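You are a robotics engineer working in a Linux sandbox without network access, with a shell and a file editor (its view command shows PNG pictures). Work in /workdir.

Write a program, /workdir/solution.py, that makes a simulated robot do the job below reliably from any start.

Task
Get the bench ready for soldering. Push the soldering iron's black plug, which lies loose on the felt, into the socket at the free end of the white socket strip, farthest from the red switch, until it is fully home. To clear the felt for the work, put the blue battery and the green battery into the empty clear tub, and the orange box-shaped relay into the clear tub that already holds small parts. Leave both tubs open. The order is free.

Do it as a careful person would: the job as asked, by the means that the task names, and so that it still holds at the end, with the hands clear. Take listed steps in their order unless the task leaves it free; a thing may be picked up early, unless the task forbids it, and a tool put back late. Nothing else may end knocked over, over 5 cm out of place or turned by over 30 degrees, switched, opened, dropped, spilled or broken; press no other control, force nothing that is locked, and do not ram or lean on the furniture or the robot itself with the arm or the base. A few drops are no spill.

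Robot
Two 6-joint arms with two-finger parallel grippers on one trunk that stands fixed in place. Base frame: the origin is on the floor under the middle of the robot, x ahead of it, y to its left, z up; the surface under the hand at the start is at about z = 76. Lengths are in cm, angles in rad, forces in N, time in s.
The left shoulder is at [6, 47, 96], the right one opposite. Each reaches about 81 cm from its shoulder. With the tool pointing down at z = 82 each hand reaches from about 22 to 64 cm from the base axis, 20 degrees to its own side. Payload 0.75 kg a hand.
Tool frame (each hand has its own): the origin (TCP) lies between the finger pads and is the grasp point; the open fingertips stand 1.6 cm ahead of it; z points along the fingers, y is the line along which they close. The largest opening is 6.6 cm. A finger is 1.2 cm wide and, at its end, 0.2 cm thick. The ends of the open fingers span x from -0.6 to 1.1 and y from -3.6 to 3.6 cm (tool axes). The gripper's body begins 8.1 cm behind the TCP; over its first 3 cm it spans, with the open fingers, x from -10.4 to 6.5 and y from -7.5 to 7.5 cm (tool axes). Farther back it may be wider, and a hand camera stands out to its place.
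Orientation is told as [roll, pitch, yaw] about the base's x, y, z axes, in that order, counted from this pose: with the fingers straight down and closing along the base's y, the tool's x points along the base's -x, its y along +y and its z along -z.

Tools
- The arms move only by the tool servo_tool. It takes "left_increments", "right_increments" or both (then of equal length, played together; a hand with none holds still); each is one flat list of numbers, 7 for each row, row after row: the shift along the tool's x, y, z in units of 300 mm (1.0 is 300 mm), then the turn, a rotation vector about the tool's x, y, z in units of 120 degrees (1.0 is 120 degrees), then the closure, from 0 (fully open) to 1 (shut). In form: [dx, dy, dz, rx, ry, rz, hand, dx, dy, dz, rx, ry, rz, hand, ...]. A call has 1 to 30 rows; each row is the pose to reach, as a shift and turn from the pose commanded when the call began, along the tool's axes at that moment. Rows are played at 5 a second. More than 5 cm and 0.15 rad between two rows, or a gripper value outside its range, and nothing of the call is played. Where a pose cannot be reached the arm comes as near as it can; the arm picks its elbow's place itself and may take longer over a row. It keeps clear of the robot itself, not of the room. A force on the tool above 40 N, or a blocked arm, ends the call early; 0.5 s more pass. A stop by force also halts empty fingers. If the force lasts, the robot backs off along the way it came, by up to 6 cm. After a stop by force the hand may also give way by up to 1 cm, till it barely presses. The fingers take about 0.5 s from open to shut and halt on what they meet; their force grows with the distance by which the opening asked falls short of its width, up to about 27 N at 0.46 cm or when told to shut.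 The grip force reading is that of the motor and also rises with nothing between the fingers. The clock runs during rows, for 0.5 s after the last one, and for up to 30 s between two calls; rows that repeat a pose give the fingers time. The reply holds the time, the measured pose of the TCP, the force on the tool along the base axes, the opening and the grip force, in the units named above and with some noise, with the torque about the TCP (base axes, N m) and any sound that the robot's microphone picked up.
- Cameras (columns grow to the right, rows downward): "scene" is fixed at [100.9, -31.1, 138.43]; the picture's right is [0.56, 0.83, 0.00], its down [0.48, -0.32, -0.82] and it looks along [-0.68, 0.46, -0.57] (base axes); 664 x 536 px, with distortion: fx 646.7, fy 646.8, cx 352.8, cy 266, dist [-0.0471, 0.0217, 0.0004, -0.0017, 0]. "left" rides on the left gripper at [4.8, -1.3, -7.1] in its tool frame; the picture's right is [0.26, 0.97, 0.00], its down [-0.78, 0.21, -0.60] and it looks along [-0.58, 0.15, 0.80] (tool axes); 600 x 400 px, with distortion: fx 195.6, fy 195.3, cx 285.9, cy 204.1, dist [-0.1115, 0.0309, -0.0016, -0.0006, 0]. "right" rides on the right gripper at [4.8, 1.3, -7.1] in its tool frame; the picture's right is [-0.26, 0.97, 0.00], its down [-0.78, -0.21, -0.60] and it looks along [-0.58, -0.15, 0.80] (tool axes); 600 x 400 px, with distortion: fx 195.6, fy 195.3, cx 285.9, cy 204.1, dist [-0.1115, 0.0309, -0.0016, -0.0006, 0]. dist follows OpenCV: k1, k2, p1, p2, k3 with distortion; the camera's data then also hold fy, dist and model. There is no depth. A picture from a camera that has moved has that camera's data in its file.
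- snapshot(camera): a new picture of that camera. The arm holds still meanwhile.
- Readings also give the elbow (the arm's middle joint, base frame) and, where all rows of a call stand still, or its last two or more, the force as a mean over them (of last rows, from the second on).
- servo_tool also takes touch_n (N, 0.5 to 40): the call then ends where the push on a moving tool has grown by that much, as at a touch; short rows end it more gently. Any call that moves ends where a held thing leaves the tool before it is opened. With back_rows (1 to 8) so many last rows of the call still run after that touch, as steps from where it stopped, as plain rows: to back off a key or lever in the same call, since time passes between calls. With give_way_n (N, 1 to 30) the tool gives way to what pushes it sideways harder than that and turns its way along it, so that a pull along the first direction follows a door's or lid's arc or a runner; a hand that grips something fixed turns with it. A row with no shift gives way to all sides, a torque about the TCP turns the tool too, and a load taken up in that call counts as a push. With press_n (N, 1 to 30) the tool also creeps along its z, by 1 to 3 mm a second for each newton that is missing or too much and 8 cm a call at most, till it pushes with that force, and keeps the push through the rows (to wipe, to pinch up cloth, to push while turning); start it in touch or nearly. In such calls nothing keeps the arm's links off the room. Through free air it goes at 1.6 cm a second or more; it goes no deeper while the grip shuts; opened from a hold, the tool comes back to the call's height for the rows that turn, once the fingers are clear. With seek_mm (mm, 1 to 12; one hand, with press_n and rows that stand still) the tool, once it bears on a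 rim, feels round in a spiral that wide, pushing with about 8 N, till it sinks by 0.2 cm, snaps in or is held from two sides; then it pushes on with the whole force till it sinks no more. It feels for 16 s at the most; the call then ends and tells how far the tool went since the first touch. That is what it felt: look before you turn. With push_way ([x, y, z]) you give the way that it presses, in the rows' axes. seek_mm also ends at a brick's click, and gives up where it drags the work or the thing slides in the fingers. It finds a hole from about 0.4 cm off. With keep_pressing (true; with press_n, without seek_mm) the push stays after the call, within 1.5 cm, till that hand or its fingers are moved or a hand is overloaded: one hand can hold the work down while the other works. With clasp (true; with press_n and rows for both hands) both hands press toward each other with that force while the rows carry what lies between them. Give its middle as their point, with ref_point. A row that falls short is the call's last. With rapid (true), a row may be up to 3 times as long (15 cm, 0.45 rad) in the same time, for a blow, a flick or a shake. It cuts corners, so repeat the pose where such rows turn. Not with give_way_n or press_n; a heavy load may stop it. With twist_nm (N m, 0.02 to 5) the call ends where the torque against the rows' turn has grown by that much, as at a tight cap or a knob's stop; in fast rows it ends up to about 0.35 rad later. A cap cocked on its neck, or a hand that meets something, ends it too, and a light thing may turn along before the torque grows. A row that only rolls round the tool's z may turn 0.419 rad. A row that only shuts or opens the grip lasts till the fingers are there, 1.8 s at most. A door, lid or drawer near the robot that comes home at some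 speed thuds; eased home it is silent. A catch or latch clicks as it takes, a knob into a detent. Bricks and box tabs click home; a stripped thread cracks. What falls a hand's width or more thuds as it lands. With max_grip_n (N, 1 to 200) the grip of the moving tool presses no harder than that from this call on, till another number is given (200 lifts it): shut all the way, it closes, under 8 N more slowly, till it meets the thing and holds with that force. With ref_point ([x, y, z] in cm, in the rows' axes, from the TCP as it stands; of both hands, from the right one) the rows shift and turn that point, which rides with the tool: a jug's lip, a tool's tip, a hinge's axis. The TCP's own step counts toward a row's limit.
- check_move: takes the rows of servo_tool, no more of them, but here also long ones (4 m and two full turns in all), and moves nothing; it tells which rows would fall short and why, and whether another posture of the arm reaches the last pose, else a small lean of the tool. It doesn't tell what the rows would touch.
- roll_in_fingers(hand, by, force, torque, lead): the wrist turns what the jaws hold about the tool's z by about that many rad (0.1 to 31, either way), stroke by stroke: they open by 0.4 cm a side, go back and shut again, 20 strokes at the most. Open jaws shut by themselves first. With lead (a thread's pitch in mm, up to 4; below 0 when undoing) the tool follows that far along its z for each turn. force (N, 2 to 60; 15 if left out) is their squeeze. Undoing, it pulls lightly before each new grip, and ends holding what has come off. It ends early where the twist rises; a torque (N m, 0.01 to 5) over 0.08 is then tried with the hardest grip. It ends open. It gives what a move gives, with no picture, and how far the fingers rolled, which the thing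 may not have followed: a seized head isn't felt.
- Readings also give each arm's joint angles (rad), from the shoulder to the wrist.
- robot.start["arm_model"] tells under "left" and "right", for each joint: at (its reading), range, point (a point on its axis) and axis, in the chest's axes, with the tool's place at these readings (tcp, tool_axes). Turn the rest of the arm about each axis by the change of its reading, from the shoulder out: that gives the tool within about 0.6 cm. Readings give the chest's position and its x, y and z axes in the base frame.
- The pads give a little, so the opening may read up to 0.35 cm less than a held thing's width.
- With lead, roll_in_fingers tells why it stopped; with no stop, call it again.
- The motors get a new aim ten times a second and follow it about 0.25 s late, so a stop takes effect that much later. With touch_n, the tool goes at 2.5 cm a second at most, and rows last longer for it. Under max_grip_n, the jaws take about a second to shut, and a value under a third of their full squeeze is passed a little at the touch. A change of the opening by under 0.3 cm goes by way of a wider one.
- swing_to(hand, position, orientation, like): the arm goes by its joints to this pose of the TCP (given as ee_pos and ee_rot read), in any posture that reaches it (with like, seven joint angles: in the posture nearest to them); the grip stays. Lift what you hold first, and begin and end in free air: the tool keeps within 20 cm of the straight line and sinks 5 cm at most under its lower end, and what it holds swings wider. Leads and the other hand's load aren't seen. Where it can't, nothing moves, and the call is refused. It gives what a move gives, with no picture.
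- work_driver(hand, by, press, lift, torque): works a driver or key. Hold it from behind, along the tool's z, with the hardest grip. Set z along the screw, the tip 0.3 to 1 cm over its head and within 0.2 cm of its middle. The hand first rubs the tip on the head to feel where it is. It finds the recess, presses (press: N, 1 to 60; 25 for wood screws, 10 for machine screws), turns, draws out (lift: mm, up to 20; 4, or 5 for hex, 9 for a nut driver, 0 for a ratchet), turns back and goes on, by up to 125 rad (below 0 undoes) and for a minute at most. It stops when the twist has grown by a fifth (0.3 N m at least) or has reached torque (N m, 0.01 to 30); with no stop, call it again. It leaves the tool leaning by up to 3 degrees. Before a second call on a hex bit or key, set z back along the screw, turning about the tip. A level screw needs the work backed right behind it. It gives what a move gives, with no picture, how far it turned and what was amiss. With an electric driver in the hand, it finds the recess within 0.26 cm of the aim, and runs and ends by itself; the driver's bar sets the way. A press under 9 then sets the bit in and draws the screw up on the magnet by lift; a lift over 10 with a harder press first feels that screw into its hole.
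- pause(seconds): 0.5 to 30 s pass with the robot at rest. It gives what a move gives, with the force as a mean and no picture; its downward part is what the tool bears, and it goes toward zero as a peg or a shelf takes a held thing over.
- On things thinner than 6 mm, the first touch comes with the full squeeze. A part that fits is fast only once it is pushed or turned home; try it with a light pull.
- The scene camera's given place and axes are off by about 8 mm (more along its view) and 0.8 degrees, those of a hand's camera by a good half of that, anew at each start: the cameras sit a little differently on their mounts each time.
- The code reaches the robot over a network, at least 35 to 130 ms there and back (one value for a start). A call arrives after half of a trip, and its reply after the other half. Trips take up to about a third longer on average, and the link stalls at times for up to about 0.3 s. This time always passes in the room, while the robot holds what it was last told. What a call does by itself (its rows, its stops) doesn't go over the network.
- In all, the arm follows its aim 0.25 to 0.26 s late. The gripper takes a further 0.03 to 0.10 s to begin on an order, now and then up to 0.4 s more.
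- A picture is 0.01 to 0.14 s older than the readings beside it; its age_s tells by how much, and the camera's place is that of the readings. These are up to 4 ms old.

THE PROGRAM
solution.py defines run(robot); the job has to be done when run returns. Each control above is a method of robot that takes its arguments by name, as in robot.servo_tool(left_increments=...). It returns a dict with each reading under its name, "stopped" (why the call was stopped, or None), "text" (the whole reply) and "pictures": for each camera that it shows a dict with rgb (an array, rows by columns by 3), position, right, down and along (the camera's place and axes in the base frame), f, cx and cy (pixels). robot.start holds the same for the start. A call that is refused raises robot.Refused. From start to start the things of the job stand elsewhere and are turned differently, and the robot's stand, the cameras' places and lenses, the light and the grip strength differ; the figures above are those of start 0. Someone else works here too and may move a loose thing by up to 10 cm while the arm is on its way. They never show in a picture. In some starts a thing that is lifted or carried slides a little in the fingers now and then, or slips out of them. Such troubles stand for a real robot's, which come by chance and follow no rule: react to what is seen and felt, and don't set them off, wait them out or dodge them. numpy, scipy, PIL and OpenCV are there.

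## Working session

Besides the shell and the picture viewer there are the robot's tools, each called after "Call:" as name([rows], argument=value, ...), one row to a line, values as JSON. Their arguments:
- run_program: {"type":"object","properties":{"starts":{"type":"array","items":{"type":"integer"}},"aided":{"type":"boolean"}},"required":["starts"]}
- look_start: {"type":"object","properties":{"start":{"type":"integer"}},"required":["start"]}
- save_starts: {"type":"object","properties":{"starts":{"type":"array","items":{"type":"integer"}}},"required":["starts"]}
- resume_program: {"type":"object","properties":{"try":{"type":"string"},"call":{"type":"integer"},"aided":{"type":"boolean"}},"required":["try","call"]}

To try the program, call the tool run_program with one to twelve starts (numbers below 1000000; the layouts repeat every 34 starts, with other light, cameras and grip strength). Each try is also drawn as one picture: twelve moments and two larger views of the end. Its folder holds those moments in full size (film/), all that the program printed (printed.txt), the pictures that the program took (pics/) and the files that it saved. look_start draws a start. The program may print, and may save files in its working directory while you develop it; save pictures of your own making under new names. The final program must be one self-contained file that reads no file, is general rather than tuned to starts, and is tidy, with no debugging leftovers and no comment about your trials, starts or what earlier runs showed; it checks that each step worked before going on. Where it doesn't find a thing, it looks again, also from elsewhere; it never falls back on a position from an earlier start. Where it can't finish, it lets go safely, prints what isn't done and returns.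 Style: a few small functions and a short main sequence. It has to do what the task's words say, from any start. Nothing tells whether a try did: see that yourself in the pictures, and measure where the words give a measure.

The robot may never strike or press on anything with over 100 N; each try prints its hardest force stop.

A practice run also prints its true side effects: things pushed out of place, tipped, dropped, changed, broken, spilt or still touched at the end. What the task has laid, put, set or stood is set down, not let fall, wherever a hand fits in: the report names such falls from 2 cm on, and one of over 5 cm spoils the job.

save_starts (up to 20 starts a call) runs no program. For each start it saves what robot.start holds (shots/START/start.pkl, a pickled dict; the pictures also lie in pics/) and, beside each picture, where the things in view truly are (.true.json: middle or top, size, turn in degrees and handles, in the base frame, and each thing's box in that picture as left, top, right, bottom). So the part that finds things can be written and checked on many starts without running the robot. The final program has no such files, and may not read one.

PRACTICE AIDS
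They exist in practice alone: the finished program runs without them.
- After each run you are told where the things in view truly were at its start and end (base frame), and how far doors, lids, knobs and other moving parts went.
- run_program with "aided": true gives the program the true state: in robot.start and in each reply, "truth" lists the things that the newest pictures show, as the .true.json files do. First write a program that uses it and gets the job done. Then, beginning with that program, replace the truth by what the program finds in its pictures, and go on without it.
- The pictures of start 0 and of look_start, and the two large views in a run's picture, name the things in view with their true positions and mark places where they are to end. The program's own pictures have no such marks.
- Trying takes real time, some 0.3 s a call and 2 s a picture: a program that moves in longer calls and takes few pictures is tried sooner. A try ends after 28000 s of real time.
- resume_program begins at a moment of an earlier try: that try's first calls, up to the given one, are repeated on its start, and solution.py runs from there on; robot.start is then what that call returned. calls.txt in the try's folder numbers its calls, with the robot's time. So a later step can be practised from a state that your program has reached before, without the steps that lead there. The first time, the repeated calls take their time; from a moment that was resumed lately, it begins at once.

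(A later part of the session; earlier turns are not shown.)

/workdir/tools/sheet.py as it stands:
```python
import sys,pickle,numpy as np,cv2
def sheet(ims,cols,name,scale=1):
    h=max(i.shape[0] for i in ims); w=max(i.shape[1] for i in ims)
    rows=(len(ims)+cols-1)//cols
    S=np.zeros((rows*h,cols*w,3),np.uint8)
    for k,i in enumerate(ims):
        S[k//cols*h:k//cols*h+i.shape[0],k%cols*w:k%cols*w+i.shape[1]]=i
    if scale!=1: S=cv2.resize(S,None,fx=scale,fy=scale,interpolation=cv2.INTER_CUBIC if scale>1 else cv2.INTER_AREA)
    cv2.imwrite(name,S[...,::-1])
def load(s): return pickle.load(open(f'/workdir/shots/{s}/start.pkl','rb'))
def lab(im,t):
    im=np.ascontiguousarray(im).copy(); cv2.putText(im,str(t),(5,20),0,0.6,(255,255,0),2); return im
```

Call:
run_program(starts=[0], aided=true)

```text
start 0: the program ran to its end; ended at 68 s after 76 calls; force stops 0; side effects: none; picture: runs/003_start0/film.png
truly, at the start (base frame, cm): soldering iron plug middle [47.5, 0.8, 78.2], turned -87.0 degrees; socket middle [65.0, 19.0, 79.6], turned 90.0 degrees; penlight battery middle [53.5, 12.3, 76.7], turned 114.0 degrees; lidded spare tub middle [40.9, 11.3, 78.7], turned -43.0 degrees; penlight battery middle [57.8, 18.9, 76.7], turned -49.0 degrees; orange power relay middle [49.8, -21.1, 77.0], turned -20.0 degrees; clear parts tub middle [49.0, -11.0, 78.8], turned 90.0 degrees; small yellow transformer middle [46.4, -10.2, 77.0], turned 55.0 degrees; dark green capacitor middle [47.1, -8.5, 77.0], turned 90.0 degrees; blue relay middle [49.1, -11.1, 78.3], turned -128.0 degrees; pale yellow disc capacitor middle [48.5, -8.9, 77.6], turned 109.0 degrees; black capacitor middle [47.3, -13.3, 77.0], turned -145.0 degrees; dark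 purple capacitor middle [48.1, -10.8, 77.0], turned 140.0 degrees; dark grey inductor middle [48.7, -8.8, 76.9], turned 90.0 degrees; long black capacitor middle [49.9, -11.5, 77.0], turned 142.0 degrees; black transistor middle [49.0, -13.8, 76.6], turned 140.0 degrees
truly, at the end (base frame, cm): soldering iron plug middle [47.5, 0.8, 78.2], turned -87.0 degrees; socket middle [65.0, 19.0, 79.6], turned 90.0 degrees; penlight battery middle [53.5, 12.3, 76.7], turned 114.0 degrees; lidded spare tub middle [40.9, 11.3, 78.7], turned -43.0 degrees; penlight battery middle [57.8, 18.9, 76.7], turned -49.0 degrees; orange power relay middle [49.8, -21.1, 77.0], turned -20.0 degrees; clear parts tub middle [49.0, -11.0, 78.8], turned 90.0 degrees; dark green capacitor middle [47.1, -8.5, 77.0], turned 90.0 degrees; pale yellow disc capacitor middle [48.5, -8.9, 77.6], turned 109.0 degrees; red film capacitor middle [50.1, -8.1, 76.7], turned 160.0 degrees; dark grey inductor middle [48.7, -8.8, 76.9], turned 90.0 degrees; small yellow transformer middle [46.4, -10.2, 77.0], turned 55.0 degrees; blue relay middle [49.1, -11.1, 78.3], turned -128.0 degrees; dark purple capacitor middle [48.1, -10.8, 77.0], turned 140.0 degrees; long black capacitor middle [49.9, -11.5, 77.0], turned 142.0 degrees; black capacitor middle [47.3, -13.3, 77.0], turned -145.0 degrees
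truly, parts that move: bench mains switch turns from -12 (shut) to 12 (open) degrees: -12 at the start, -12 to -12 on the way, -12 at the end; multimeter dial turns from 0 (shut) to 180 (open) degrees: 0 at the start, 0 to 0 on the way, 0 at the end
': [76.0, 81.3]}, {'name': 'penlight battery', 'centre': [57.8, 18.9, 76.7], 'size': [5.0, 1.4, 1.4], 'yaw': -49.0, 'tilt': 0, 'foot_top_z': [76.0, 77.4]}, {'name': 'orange power relay', 'centre': [49.8, -21.1, 77.0], 'size': [2.9, 2.9, 2.0], 'yaw': -20.0, 'tilt': 0, 'foot_top_z': [76.0, 78.0]}, {'name': 'clear parts tub', 'centre': [49.0, -11.0, 78.8], 'size': [9.8, 9.8, 5.6], 'yaw': 90.0, 'tilt': 0, 'foot_top_z': [76.0, 81.6]}, {'name': 'fume fan plug', 'centre': [64.2, 36.6, 80.4], 'size': [3.6, 5.2, 4.2], 'yaw': -90.0, 'tilt': 0, 'foot_top_z': [78.3, 82.5]}, {'name': 'insulating tape', 'centre': [72.0, 5.0, 76.9], 'size': [6.2, 6.2, 1.9], 'yaw': 90.0, 'tilt': 0, 'foot_top_z': [76.0, 77.9]}, {'name': 'black test probe', 'centre': [81.5, 30.5, 76.5], 'size': [12.0, 0.9, 1.1], 'yaw': 0.0, 'tilt': 0, 'foot_top_z': [76.0, 77.1]}, {'name': 'bench mains switch', 'centre': [65.0, 45.1, 79.7], 'moves': 'turns', 'axis': [1.0, 0.0, 0.0], 'pivot': [65.0, 45.0, 79.4], 'now': -12.0, 'shut_open': [-12.0, 12.0]}, {'name': 'multimeter dial', 'centre': [84.0, 38.0, 79.5], 'handles': [[84.0, 38.0, 79.9]], 'moves': 'turns', 'axis': [0.0, 0.0, -1.0], 'pivot': [84.0, 38.0, 79.1], 'now': 0.0, 'shut_open': [0.0, 180.0]}, {'name': 'orange multimeter', 'centre': [83.5, 38.0, 78.1], 'size': [7.6, 14.2, 4.3], 'yaw': 90.0, 'tilt': 0, 'foot_top_z': [76.0, 80.3]}, {'name': 'solder wire reel', 'centre': [64.8, -8.7, 77.4], 'size': [10.3, 5.4, 2.8], 'yaw': 70.0, 'tilt': 0, 'foot_top_z': [76.0, 78.8]}, {'name': 'fume fan cord', 'centre': [52.9, 47.1, 77.0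], 'corners': [[54.2, 64.0, 76.9], [48.3, 37.8, 76.4], [61.6, 36.6, 81.4], [56.6, 63.5, 76.5]], 'top_z': 81.5}, {'name': 'soldering iron cord', 'centre': [76.5, -9.6, 76.8], 'corners': [[42.3, 1.4, 78.5], [104.1, -24.8, 76.6], [106.4, -17.0, 76.2], [50.3, 9.4, 76.4]], 'top_z': 79.4}], 'pictures': {}}
 t 62.2 goal [50 10 95] err [ 0.17  0.37 -0.71] [ 0.6 -0.2  0.2] F [7.4, -5.4, -6.3] w 3.3 None [] 1.1s
 t 63.2 goal [50 10 95] err [-0.08  0.   -0.17] [ 0.3  0.2 -0.1] F [4.4, -3.1, -6.3] w 3.3 None [] 0.9s
 t 65.1 goal [47.5  1.5 84. ] err [ 0.63 -0.66  2.83] [-1.5 -2.  -0. ] F [2.3, -2.0, 5.2] w 6.6 None [] 0.9s
 t 66.1 goal [47.5  1.5 84. ] err [ 0.04 -0.12  0.11] [-0.2 -0.4 -0. ] F [2.3, -3.4, 6.0] w 6.6 None [] 0.6s
 t 67.3 goal [47.5  1.5 83.5] err [-0.62  0.42 -2.59] [ 1.8  1.8 -0.2] F [13.1, -15.9, -6.5] w 6.6 None [] 0.7s
 t 68.3 goal [47.5  1.5 83.5] err [-0.19  0.13 -0.03] [0.1 0.1 0.1] F [10.3, -10.4, -7.4] w 6.6 None [] 0.8s
```

```bash
cd /workdir; ls runs/003_start0 runs/003_start0/pics | head -40; cut -c1-260 runs/003_start0/printed.txt | head -120
```

```text
runs/003_start0:
calls.txt
film
film.png
log.pkl
pics
printed.txt
solution.py

runs/003_start0/pics:
000_left.json
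000_left.png
000_right.json
000_right.png
000_scene.json
000_scene.png
003_left.json
003_left.png
008_left.json
008_left.png
012_left.json
012_left.png
017_left.json
017_left.png
022_left.json
022_left.png
026_left.json
026_left.png
031_left.json
031_left.png
036_left.json
036_left.png
037_scene.json
037_scene.png
039_left.json
039_left.png
041_left.json
041_left.png
081_left.json
081_left.png
 t 1.6 goal [45 19 97] err [-0.45  0.2   0.32] [ 0.2  0.2 -0. ] F [-14.2, 10.2, -3.9] w 6.6 None [] 1.0s
 t 2.5 goal [45 19 97] err [ 0.19 -0.02  0.08] [-0.3  0.   0. ] F [-11.3, 8.6, -1.5] w 6.6 None [] 0.5s
time_s: 2.5
left_ee_pos: [45.19, 18.98, 97.08]
left_ee_rot: [-0.005, 0.0, 0.0]
left_ft_force: [-11.3, 8.6, -1.5]
left_torque: [0.14, 0.38, -0.01]
left_width: 6.6
left_grip_force: 0.1
left_joint angles: [0.62, 0.445, 0.0, 1.239, 0.005, 1.454, 0.618]
left_elbow: [20.9, 36.4, 120.51]
right_ee_pos: [27.87, -8.05, 106.92]
right_ee_rot: [-0.011, 0.004, 0.002]
right_ft_force: [4.2, 8.3, 7.0]
right_torque: [-0.29, 0.25, 0.05]
right_width: 6.6
right_grip_force: 0.0
right_joint angles: [1.059, 0.326, 0.0, 1.098, 0.0, 1.73, 1.058]
right_elbow: [13.41, -33.68, 122.48]
left joints allow a turn about the tool's z of: [3.665, -2.443]
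chest position: [0.01, -0.01, 96.0]
chest axes: [[1.0, 0.0, 0.0], [0.0, 1.0, 0.0], [0.0, 0.0, 1.0]]
{'stopped': None, 'time_s': 2.5, 'left_ee_pos': [45.19, 18.98, 97.08], 'left_ee_rot': [-0.005, 0.0, 0.0], 'left_ft_force': [-11.3, 8.6, -1.5], 'left_torque': [0.14, 0.38, -0.01], 'left_width': 6.6, 'left_grip_force': 0.1, 'left_joint angles': [0.62, 0.445, 0.0
taken
dict_keys(['stopped', 'text', 'taken', 'truth', 'pictures']) 0.6511831283569336
 t 4.2 goal [55 19 92] err [ 0.16 -0.4  -0.07] [-0.4 -0.3 -0. ] F [-27.5, 15.4, -6.0] w 6.6 None [] 0.8s
 t 5.2 goal [55 19 92] err [ 0.26 -0.08 -0.09] [ 0.  -0.2  0. ] F [8.5, -5.7, 4.0] w 6.6 None [] 0.5s
 t 6.1 goal [55 19 92] err [ 0.06  0.04 -0.39] [ 0.3  0.4 -0. ] F [11.9, -7.4, 2.2] w 6.6 None [] 0.8s
 t 7.8 goal [56 22 88] err [-0.49  0.11 -1.69] [0.8 1.7 0.2] F [26.9, -14.7, -0.7] w 6.6 None [] 0.8s
 t 8.7 goal [56 22 88] err [-0.16  0.1  -0.26] [ 0.   0.3 -0.3] F [1.7, -0.7, -7.8] w 6.6 None [] 0.5s
 t 9.7 goal [56 22 88] err [0.01 0.   0.28] [-0.2 -0.1 -0.1] F [-3.2, 0.9, -7.3] w 6.6 None [] 0.4s
 t 11.6 goal [63 19 92] err [ 0.04 -0.12 -0.04] [ 0.2  0.1 -0.2] F [26.4, -12.9, -0.3] w 6.6 None [] 0.9s
 t 12.5 goal [63 19 92] err [ 0.02 -0.05 -0.03] [-0.  -0.2  0. ] F [25.0, -12.8, -0.6] w 6.6 None [] 0.7s
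 t 13.5 goal [63 19 92] err [0.04 0.04 0.02] [ 0.  -0.2  0.1] F [11.7, -6.6, -4.1] w 6.6 None [] 0.4s
 t 14.7 goal [65 19 87] err [0.05 0.18 2.35] [-0.9 -1.2  0.1] F [-20.9, 10.1, 1.4] w 6.6 None [] 0.6s
 t 15.7 goal [65 19 87] err [0.24 0.11 0.08] [ 0.1 -0.2  0.2] F [-22.6, 11.2, 0.9] w 6.6 None [] 0.5s
 t 16.7 goal [65 19 87] err [ 0.3  -0.06  0.15] [-0.2 -0.4  0. ] F [6.5, -3.6, 4.6] w 6.6 None [] 0.5s
 t 17.7 goal [65 19 85] err [-0.26  0.08 -1.53] [0.5 1.3 0. ] F [17.4, -7.2, -1.1] w 6.6 None [] 0.6s
 t 18.7 goal [65 19 85] err [-0.28 -0.04 -1.17] [ 0.4  0.9 -0.3] F [15.6, -6.8, -6.8] w 6.6 None [] 0.5s
 t 19.7 goal [65 19 85] err [-0.17 -0.04 -0.05] [0.  0.3 0. ] F [17.8, -9.2, -5.7] w 6.6 None [] 0.5s
 t 21.3 goal [65 19 86] err [0.26 0.09 2.25] [-0.9 -2.1  0.2] F [-18.1, 12.5, 0.5] w 6.6 None [] 0.9s
 t 22.3 goal [65 19 86] err [-0.1  -0.02  0.32] [ 0.2 -0.3  0.2] F [-20.5, 13.2, 0.1] w 6.6 None [] 0.5s
 t 23.3 goal [65 19 86] err [-0.16 -0.24  0.07] [-0.2  0.3 -0.2] F [-21.4, 12.3, 1.7] w 6.6 None [] 0.9s
 t 25.7 goal [65 19 86] err [0.22 0.05 0.02] [-0.3 -0.5  0.1] F [-23.7, 7.1, 1.4] w 6.6 None [] 1.1s
 t 26.7 goal [65 19 86] err [ 0.11  0.2  -0.09] [0.3 0.1 0.2] F [-15.9, 4.9, 0.2] w 6.6 None [] 0.5s
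 t 27.7 goal [65 19 86] err [-0.03  0.12 -0.19] [ 0.1  0.2 -0.3] F [10.9, -3.0, 2.7] w 6.6 None [] 0.5s
 t 29.6 goal [65 19 88] err [-0.27 -0.1  -2.13] [ 0.9  1.9 -0.2] F [-3.7, 3.5, -7.1] w 0.0 None [] 0.9s
 t 30.6 goal [65 19 88] err [ 0.02 -0.19 -0.14] [0.1 0.4 0.2] F [20.1, -9.5, -4.4] w 3.3 None [] 0.5s
small t 31.7 goal [65.12 18.81 87.86] err [-0.09 -0.03  0.2 ] [-0.1 -0.2  0. ] F [12.8, -6.9, -4.0] w 3.3 None [] 0.5s
small t 32.6 goal [65.13 18.78 88.06] err [-0.05 -0.02  0.1 ] [-0.  -0.1  0. ] F [-4.9, 0.9, -6.5] w 3.3 None [] 0.5s
small t 33.6 goal [65.18 18.76 88.16] err [0.07 0.   0.32] [-0.2 -0.4 -0.1] F [-8.8, 2.1, -5.3] w 3.3 None [] 0.4s
small t 34.6 goal [65.35 18.76 88.48] err [-0.08  0.    0.05] [-0.  -0.1 -0. ] F [-6.9, 3.1, -5.6] w 3.3 None [] 0.8s
small t 35.6 goal [65.37 18.76 88.53] err [0.16 0.08 0.39] [-0.1 -0.3  0.1] F [-12.6, 5.5, -4.3] w 3.3 None [] 0.5s
small t 36.5 goal [65.43 18.84 88.92] err [0.1  0.   0.02] [-0.  -0.1 -0. ] F [8.6, -5.6, -1.6] w 3.3 None [] 0.4s
small t 37.5 goal [65.43 18.84 88.94] err [ 0.03  0.07 -0.14] [0.1 0.2 0. ] F [21.7, -10.7, 0.0] w 3.3 None [] 0.5s
small t 38.5 goal [65.36 18.91 88.8 ] err [-0.01  0.03 -0.24] [ 0.   0.2 -0. ] F [22.2, -11.2, 0.2] w 3.3 None [] 0.5s
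small t 39.5 goal [65.25 18.94 88.56] err [ 0.04  0.05 -0.14] [0.  0.1 0. ] F [24.3, -11.6, -0.5] w 3.3 None [] 0.6s
small t 40.5 goal [65.19 18.99 88.42] err [-0.09  0.06 -0.43] [0.2 0.4 0. ] F [28.2, -13.0, -2.1] w 3.3 None [] 0.8s
small t 41.4 goal [65.1  19.15 87.99] err [-0.02 -0.1   0.  ] [-0.  -0.1 -0. ] F [25.9, -12.7, -2.5] w 3.3 None [] 0.5s
small t 42.4 goal [65.08 19.15 87.99] err [-0.06 -0.05 -0.04] [0.1 0.1 0. ] F [26.4, -13.5, -1.8] w 3.3 None [] 0.5s
small t 43.4 goal [65.02 19.2  87.95] err [ 0.   -0.1   0.03] [0. 0. 0.] F [18.8, -10.0, -3.8] w 3.3 None [] 0.5s
small t 44.3 goal [65.02 19.2  87.98] err [ 0.01 -0.03  0.02] [-0.1 -0.1 -0. ] F [15.2, -7.3, -4.5] w 3.3 None [] 0.5s
small t 45.3 goal [65.03 19.27 88.  ] err [-0.01  0.06 -0.03] [0.  0.1 0. ] F [27.8, -13.3, -1.5] w 3.3 None [] 0.4s
small t 46.3 goal [65.02 19.23 87.97] err [0.   0.11 0.02] [-0.  -0.1 -0. ] F [23.6, -10.6, -1.9] w 3.3 None [] 0.8s
small t 47.3 goal [65.02 19.24 87.99] err [0.04 0.11 0.04] [0. 0. 0.] F [8.8, -3.5, -5.1] w 3.3 None [] 0.5s
small t 48.2 goal [65.06 19.25 88.03] err [0.01 0.09 0.05] [0. 0. 0.] F [5.2, -2.2, -5.6] w 3.3 None [] 0.5s
small t 49.2 goal [65.07 19.24 88.08] err [0.03 0.03 0.16] [-0.2 -0.1  0.1] F [-5.5, 3.2, -7.1] w 3.3 None [] 0.5s
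small t 50.2 goal [65.1  19.17 88.24] err [-0.03 -0.04  0.05] [-0.   0.  -0.1] F [3.4, -1.6, -4.8] w 3.3 None [] 0.5s
small t 51.2 goal [65.07 19.13 88.39] err [ 0.   -0.01 -0.05] [-0.  -0.1 -0. ] F [-5.1, 1.5, -7.5] w 3.3 None [] 0.5s
small t 52.1 goal [65.07 19.12 88.44] err [-0.02 -0.01 -0.05] [0. 0. 0.] F [11.3, -5.0, -4.3] w 3.3 None [] 0.8s
small t 53.1 goal [65.05 19.11 88.49] err [-0.07  0.03 -0.1 ] [0.2 0.3 0. ] F [-3.3, 2.8, -7.8] w 3.3 None [] 0.5s
small t 54.1 goal [64.98 19.14 88.49] err [-0.03 -0.03 -0.05] [0. 0. 0.] F [-0.1, 1.6, -6.8] w 3.3 None [] 0.5s
small t 55.0 goal [64.95 19.11 88.54] err [-0.01 -0.01 -0.07] [0. 0. 0.] F [0.0, 0.4, -7.3] w 3.3 None [] 0.5s
small t 56.0 goal [64.94 19.1  88.37] err [-0.02 -0.03  0.14] [0. 0. 0.] F [5.9, -1.6, -4.3] w 3.3 None [] 0.5s
small t 57.0 goal [64.92 19.07 88.41] err [0.05 0.   0.18] [0. 0. 0.] F [8.5, -4.0, -3.5] w 3.3 None [] 0.5s
small t 58.0 goal [64.97 19.07 88.49] err [ 0.02 -0.02  0.15] [-0.  -0.1 -0. ] F [9.9, -4.6, -1.0] w 3.3 None [] 0.9s
small t 59.0 goal [64.99 19.05 88.54] err [ 0.01 -0.04  0.12] [-0.  -0.1  0. ] F [6.4, -2.4, -3.0] w 3.3 None [] 0.5s
small t 59.9 goal [65.   19.01 88.56] err [ 0.02 -0.02  0.14] [-0.  -0.1  0. ] F [5.8, -2.0, -3.2] w 3.3 None [] 0.5s
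{'stopped': None, 'text': 'left hand would fall short: row 1 (row 1: joint 2 at its end (1 is at the shoulder); short by 11.8 cm and 0.0 rad; no clear posture reaches the last pose from here)', 'left hand would fall short': 'row 1 (row 1: joint 2 at its end (1
 t 62.2 goal [50 10 95] err [ 0.17  0.37 -0.71] [ 0.6 -0.2  0.2] F [7.4, -5.4, -6.3] w 3.3 None [] 1.1s
 t 63.2 goal [50 10 95] err [-0.08  0.   -0.17] [ 0.3  0.2 -0.1] F [4.4, -3.1, -6.3] w 3.3 None [] 0.9s
 t 65.1 goal [47.5  1.5 84. ] err [ 0.63 -0.66  2.83] [-1.5 -2.  -0. ] F [2.3, -2.0, 5.2] w 6.6 None [] 0.9s
 t 66.1 goal [47.5  1.5 84. ] err [ 0.04 -0.12  0.11] [-0.2 -0.4 -0. ] F [2.3, -3.4, 6.0] w 6.6 None [] 0.6s
 t 67.3 goal [47.5  1.5 83.5] err [-0.62  0.42 -2.59] [ 1.8  1.8 -0.2] F [13.1, -15.9, -6.5] w 6.6 None [] 0.7s
 t 68.3 goal [47.5  1.5 83.5] err [-0.19  0.13 -0.03] [0.1 0.1 0.1] F [10.3, -10.4, -7.4] w 6.6 None [] 0.8s
```

```bash
cd /workdir; cat > tools/lg.py <<'E'
import sys,pickle,glob,json; sys.path.insert(0,'/workdir/tools')
from sheet import *
def log(run): return pickle.load(open(glob.glob(f'/workdir/runs/{run}*/log.pkl')[0],'rb'))
def gam(im,g=1.5): return (255*(im/255.)**(1/g)).astype(np.uint8)
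def pics(L,cam=None):
    return [(i,t,c,p) for i,(t,r) in enumerate(L) for c,p in r.get('pictures',{}).items() if cam is None or c==cam]
E
python3 -c "
import sys; sys.path.insert(0,'tools')
from lg import *
L=log('003')
P=pics(L,'left')
sheet([lab(gam(p['rgb'],1.3),i) for i,t,c,p in P[1:]],3,'view/a.png')
print([i for i,*_ in P])
print(L[3][1]['truth'][:3])
"; cat runs/003_start0/calls.txt | head -8 | cut -c1-200
```

```text
[0, 3, 7, 11, 15, 19, 23, 27, 31, 34, 36, 70, 73, 76]
[{'name': 'soldering iron plug', 'centre': [47.5, 0.8, 78.2], 'size': [3.6, 5.2, 4.2], 'yaw': -87.0, 'tilt': 4, 'foot_top_z': [75.9, 80.4]}, {'name': 'socket', 'centre': [65.0, 19.0, 79.6], 'size': [8.4, 8.4, 0.9], 'yaw': 90.0, 'tilt': 0, 'foot_top_z': [79.1, 80.0]}, {'name': 'penlight battery', 'centre': [53.5, 12.3, 76.7], 'size': [5.0, 1.4, 1.4], 'yaw': 114.0, 'tilt': 0, 'foot_top_z': [76.0, 77.4]}]
1 1.6 s servo_tool
2 2.5 s servo_tool
3 2.6 s snapshot
4 4.2 s servo_tool
5 5.2 s servo_tool
6 6.1 s servo_tool
7 6.2 s snapshot
8 7.8 s servo_tool
```

View /workdir/view/a.png

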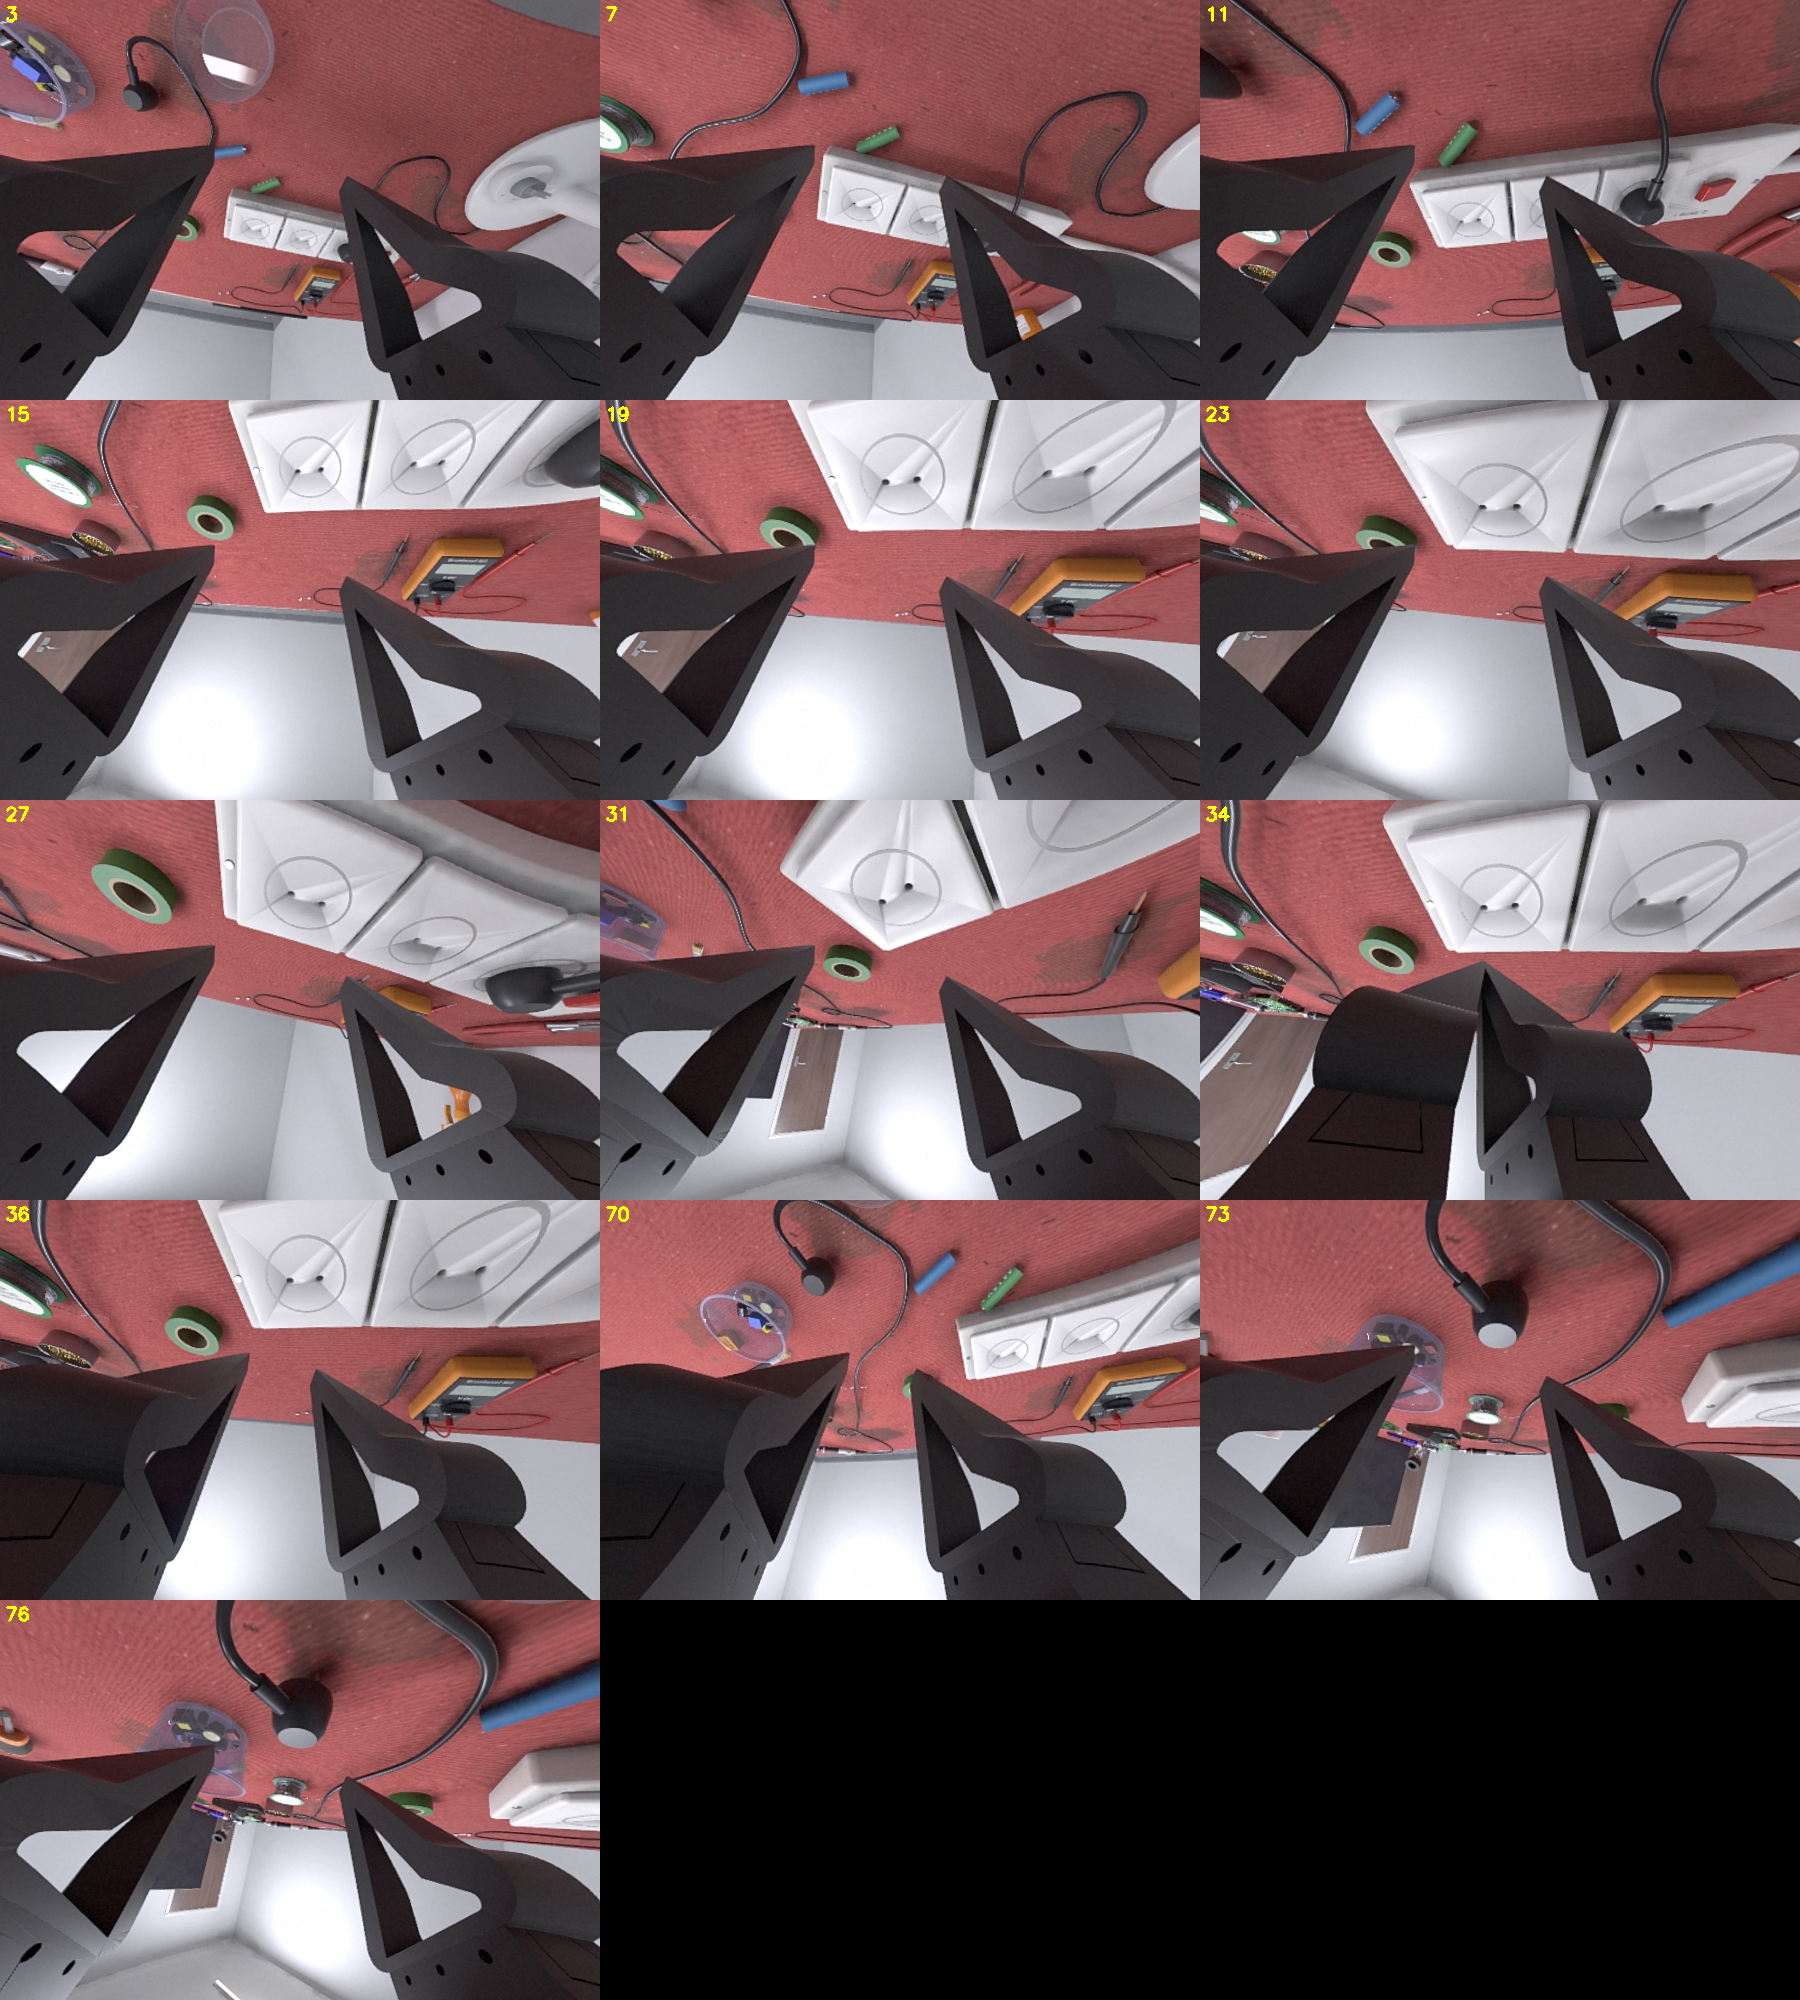

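```bash
cd /workdir; cat > tools/cam.py <<'E'
import numpy as np, cv2
from scipy.spatial.transform import Rotation as Rot
from scipy.optimize import least_squares
from scipy import ndimage as ndi
class Cam:
    def __init__(s,p):
        s.rgb=p['rgb']; s.p=np.array(p['position'],float); s.R=Rot.from_matrix(np.array([p['right'],p['down'],p['along']]).T).as_matrix()
        s.K=np.array([[p['f'],0,p['cx']],[0,p['fy'],p['cy']],[0,0,1.]]); s.d=np.array(p['dist'],float)
    def proj(s,X,p=None,R=None):
        p=s.p if p is None else p; R=s.R if R is None else R
        c=(np.asarray(X,float)-p)@R; x=c[...,0]/c[...,2]; y=c[...,1]/c[...,2]; r=x*x+y*y
        k1,k2,p1,p2,k3=s.d; g=1+k1*r+k2*r*r+k3*r**3
        return np.stack([s.K[0,0]*(x*g+2*p1*x*y+p2*(r+2*x*x))+s.K[0,2], s.K[1,1]*(y*g+p1*(r+2*y*y)+2*p2*x*y)+s.K[1,2]],-1)
    def ray(s,uv):
        n=cv2.undistortPointsIter(np.asarray(uv,float).reshape(-1,1,2),s.K,s.d,None,None,(3,50,1e-9)).reshape(-1,2)
        return np.c_[n,np.ones(len(n))]@s.R.T
    def onz(s,uv,z):
        r=s.ray(uv); return s.p+r*((z-s.p[2])/r[:,2:])
    def top(s,x0,x1,y0,y1,z,res):
        X,Y=np.meshgrid(np.arange(x0,x1,res),np.arange(y0,y1,res),indexing='ij')
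        uv=s.proj(np.stack([X,Y,np.full_like(X,z)],-1)).astype(np.float32)
        return cv2.remap(s.rgb,uv[...,0],uv[...,1],cv2.INTER_CUBIC)
E
python3 -c "
import sys; sys.path.insert(0,'tools')
from lg import *; from cam import *
L=log('003')
ims=[]
for i in [7,11,15,19,23,27,31]:
    c=Cam(L[i][1]['pictures']['left']); im=c.top(58,72,12,34,80,0.04)
    for x in (60.8,65,69.2): cv2.line(im,(0,int((x-58)/.04)),(600,int((x-58)/.04)),(0,255,0))
    for y in (14.8,19,23.2): cv2.line(im,(int((y-12)/.04),0),(int((y-12)/.04),600),(0,255,0))
    ims.append(lab(im,i))
for s in (0,1):
    c=Cam(load(s)['pictures']['scene']); im=c.top(58,72,12,34,80,0.04)
    for x in (60.8,65,69.2): cv2.line(im,(0,int((x-58)/.04)),(600,int((x-58)/.04)),(0,255,0))
    for y in (14.8,19,23.2): cv2.line(im,(int((y-12)/.04),0),(int((y-12)/.04),600),(0,255,0))
    ims.append(im)
sheet(ims,3,'view/a.png')
sheet([gam(L[i][1]['pictures']['left']['rgb'][50:170,220:350],1.8) for i in (73,76)],2,'view/b.png',6)
"
```

```text
(no output)
```

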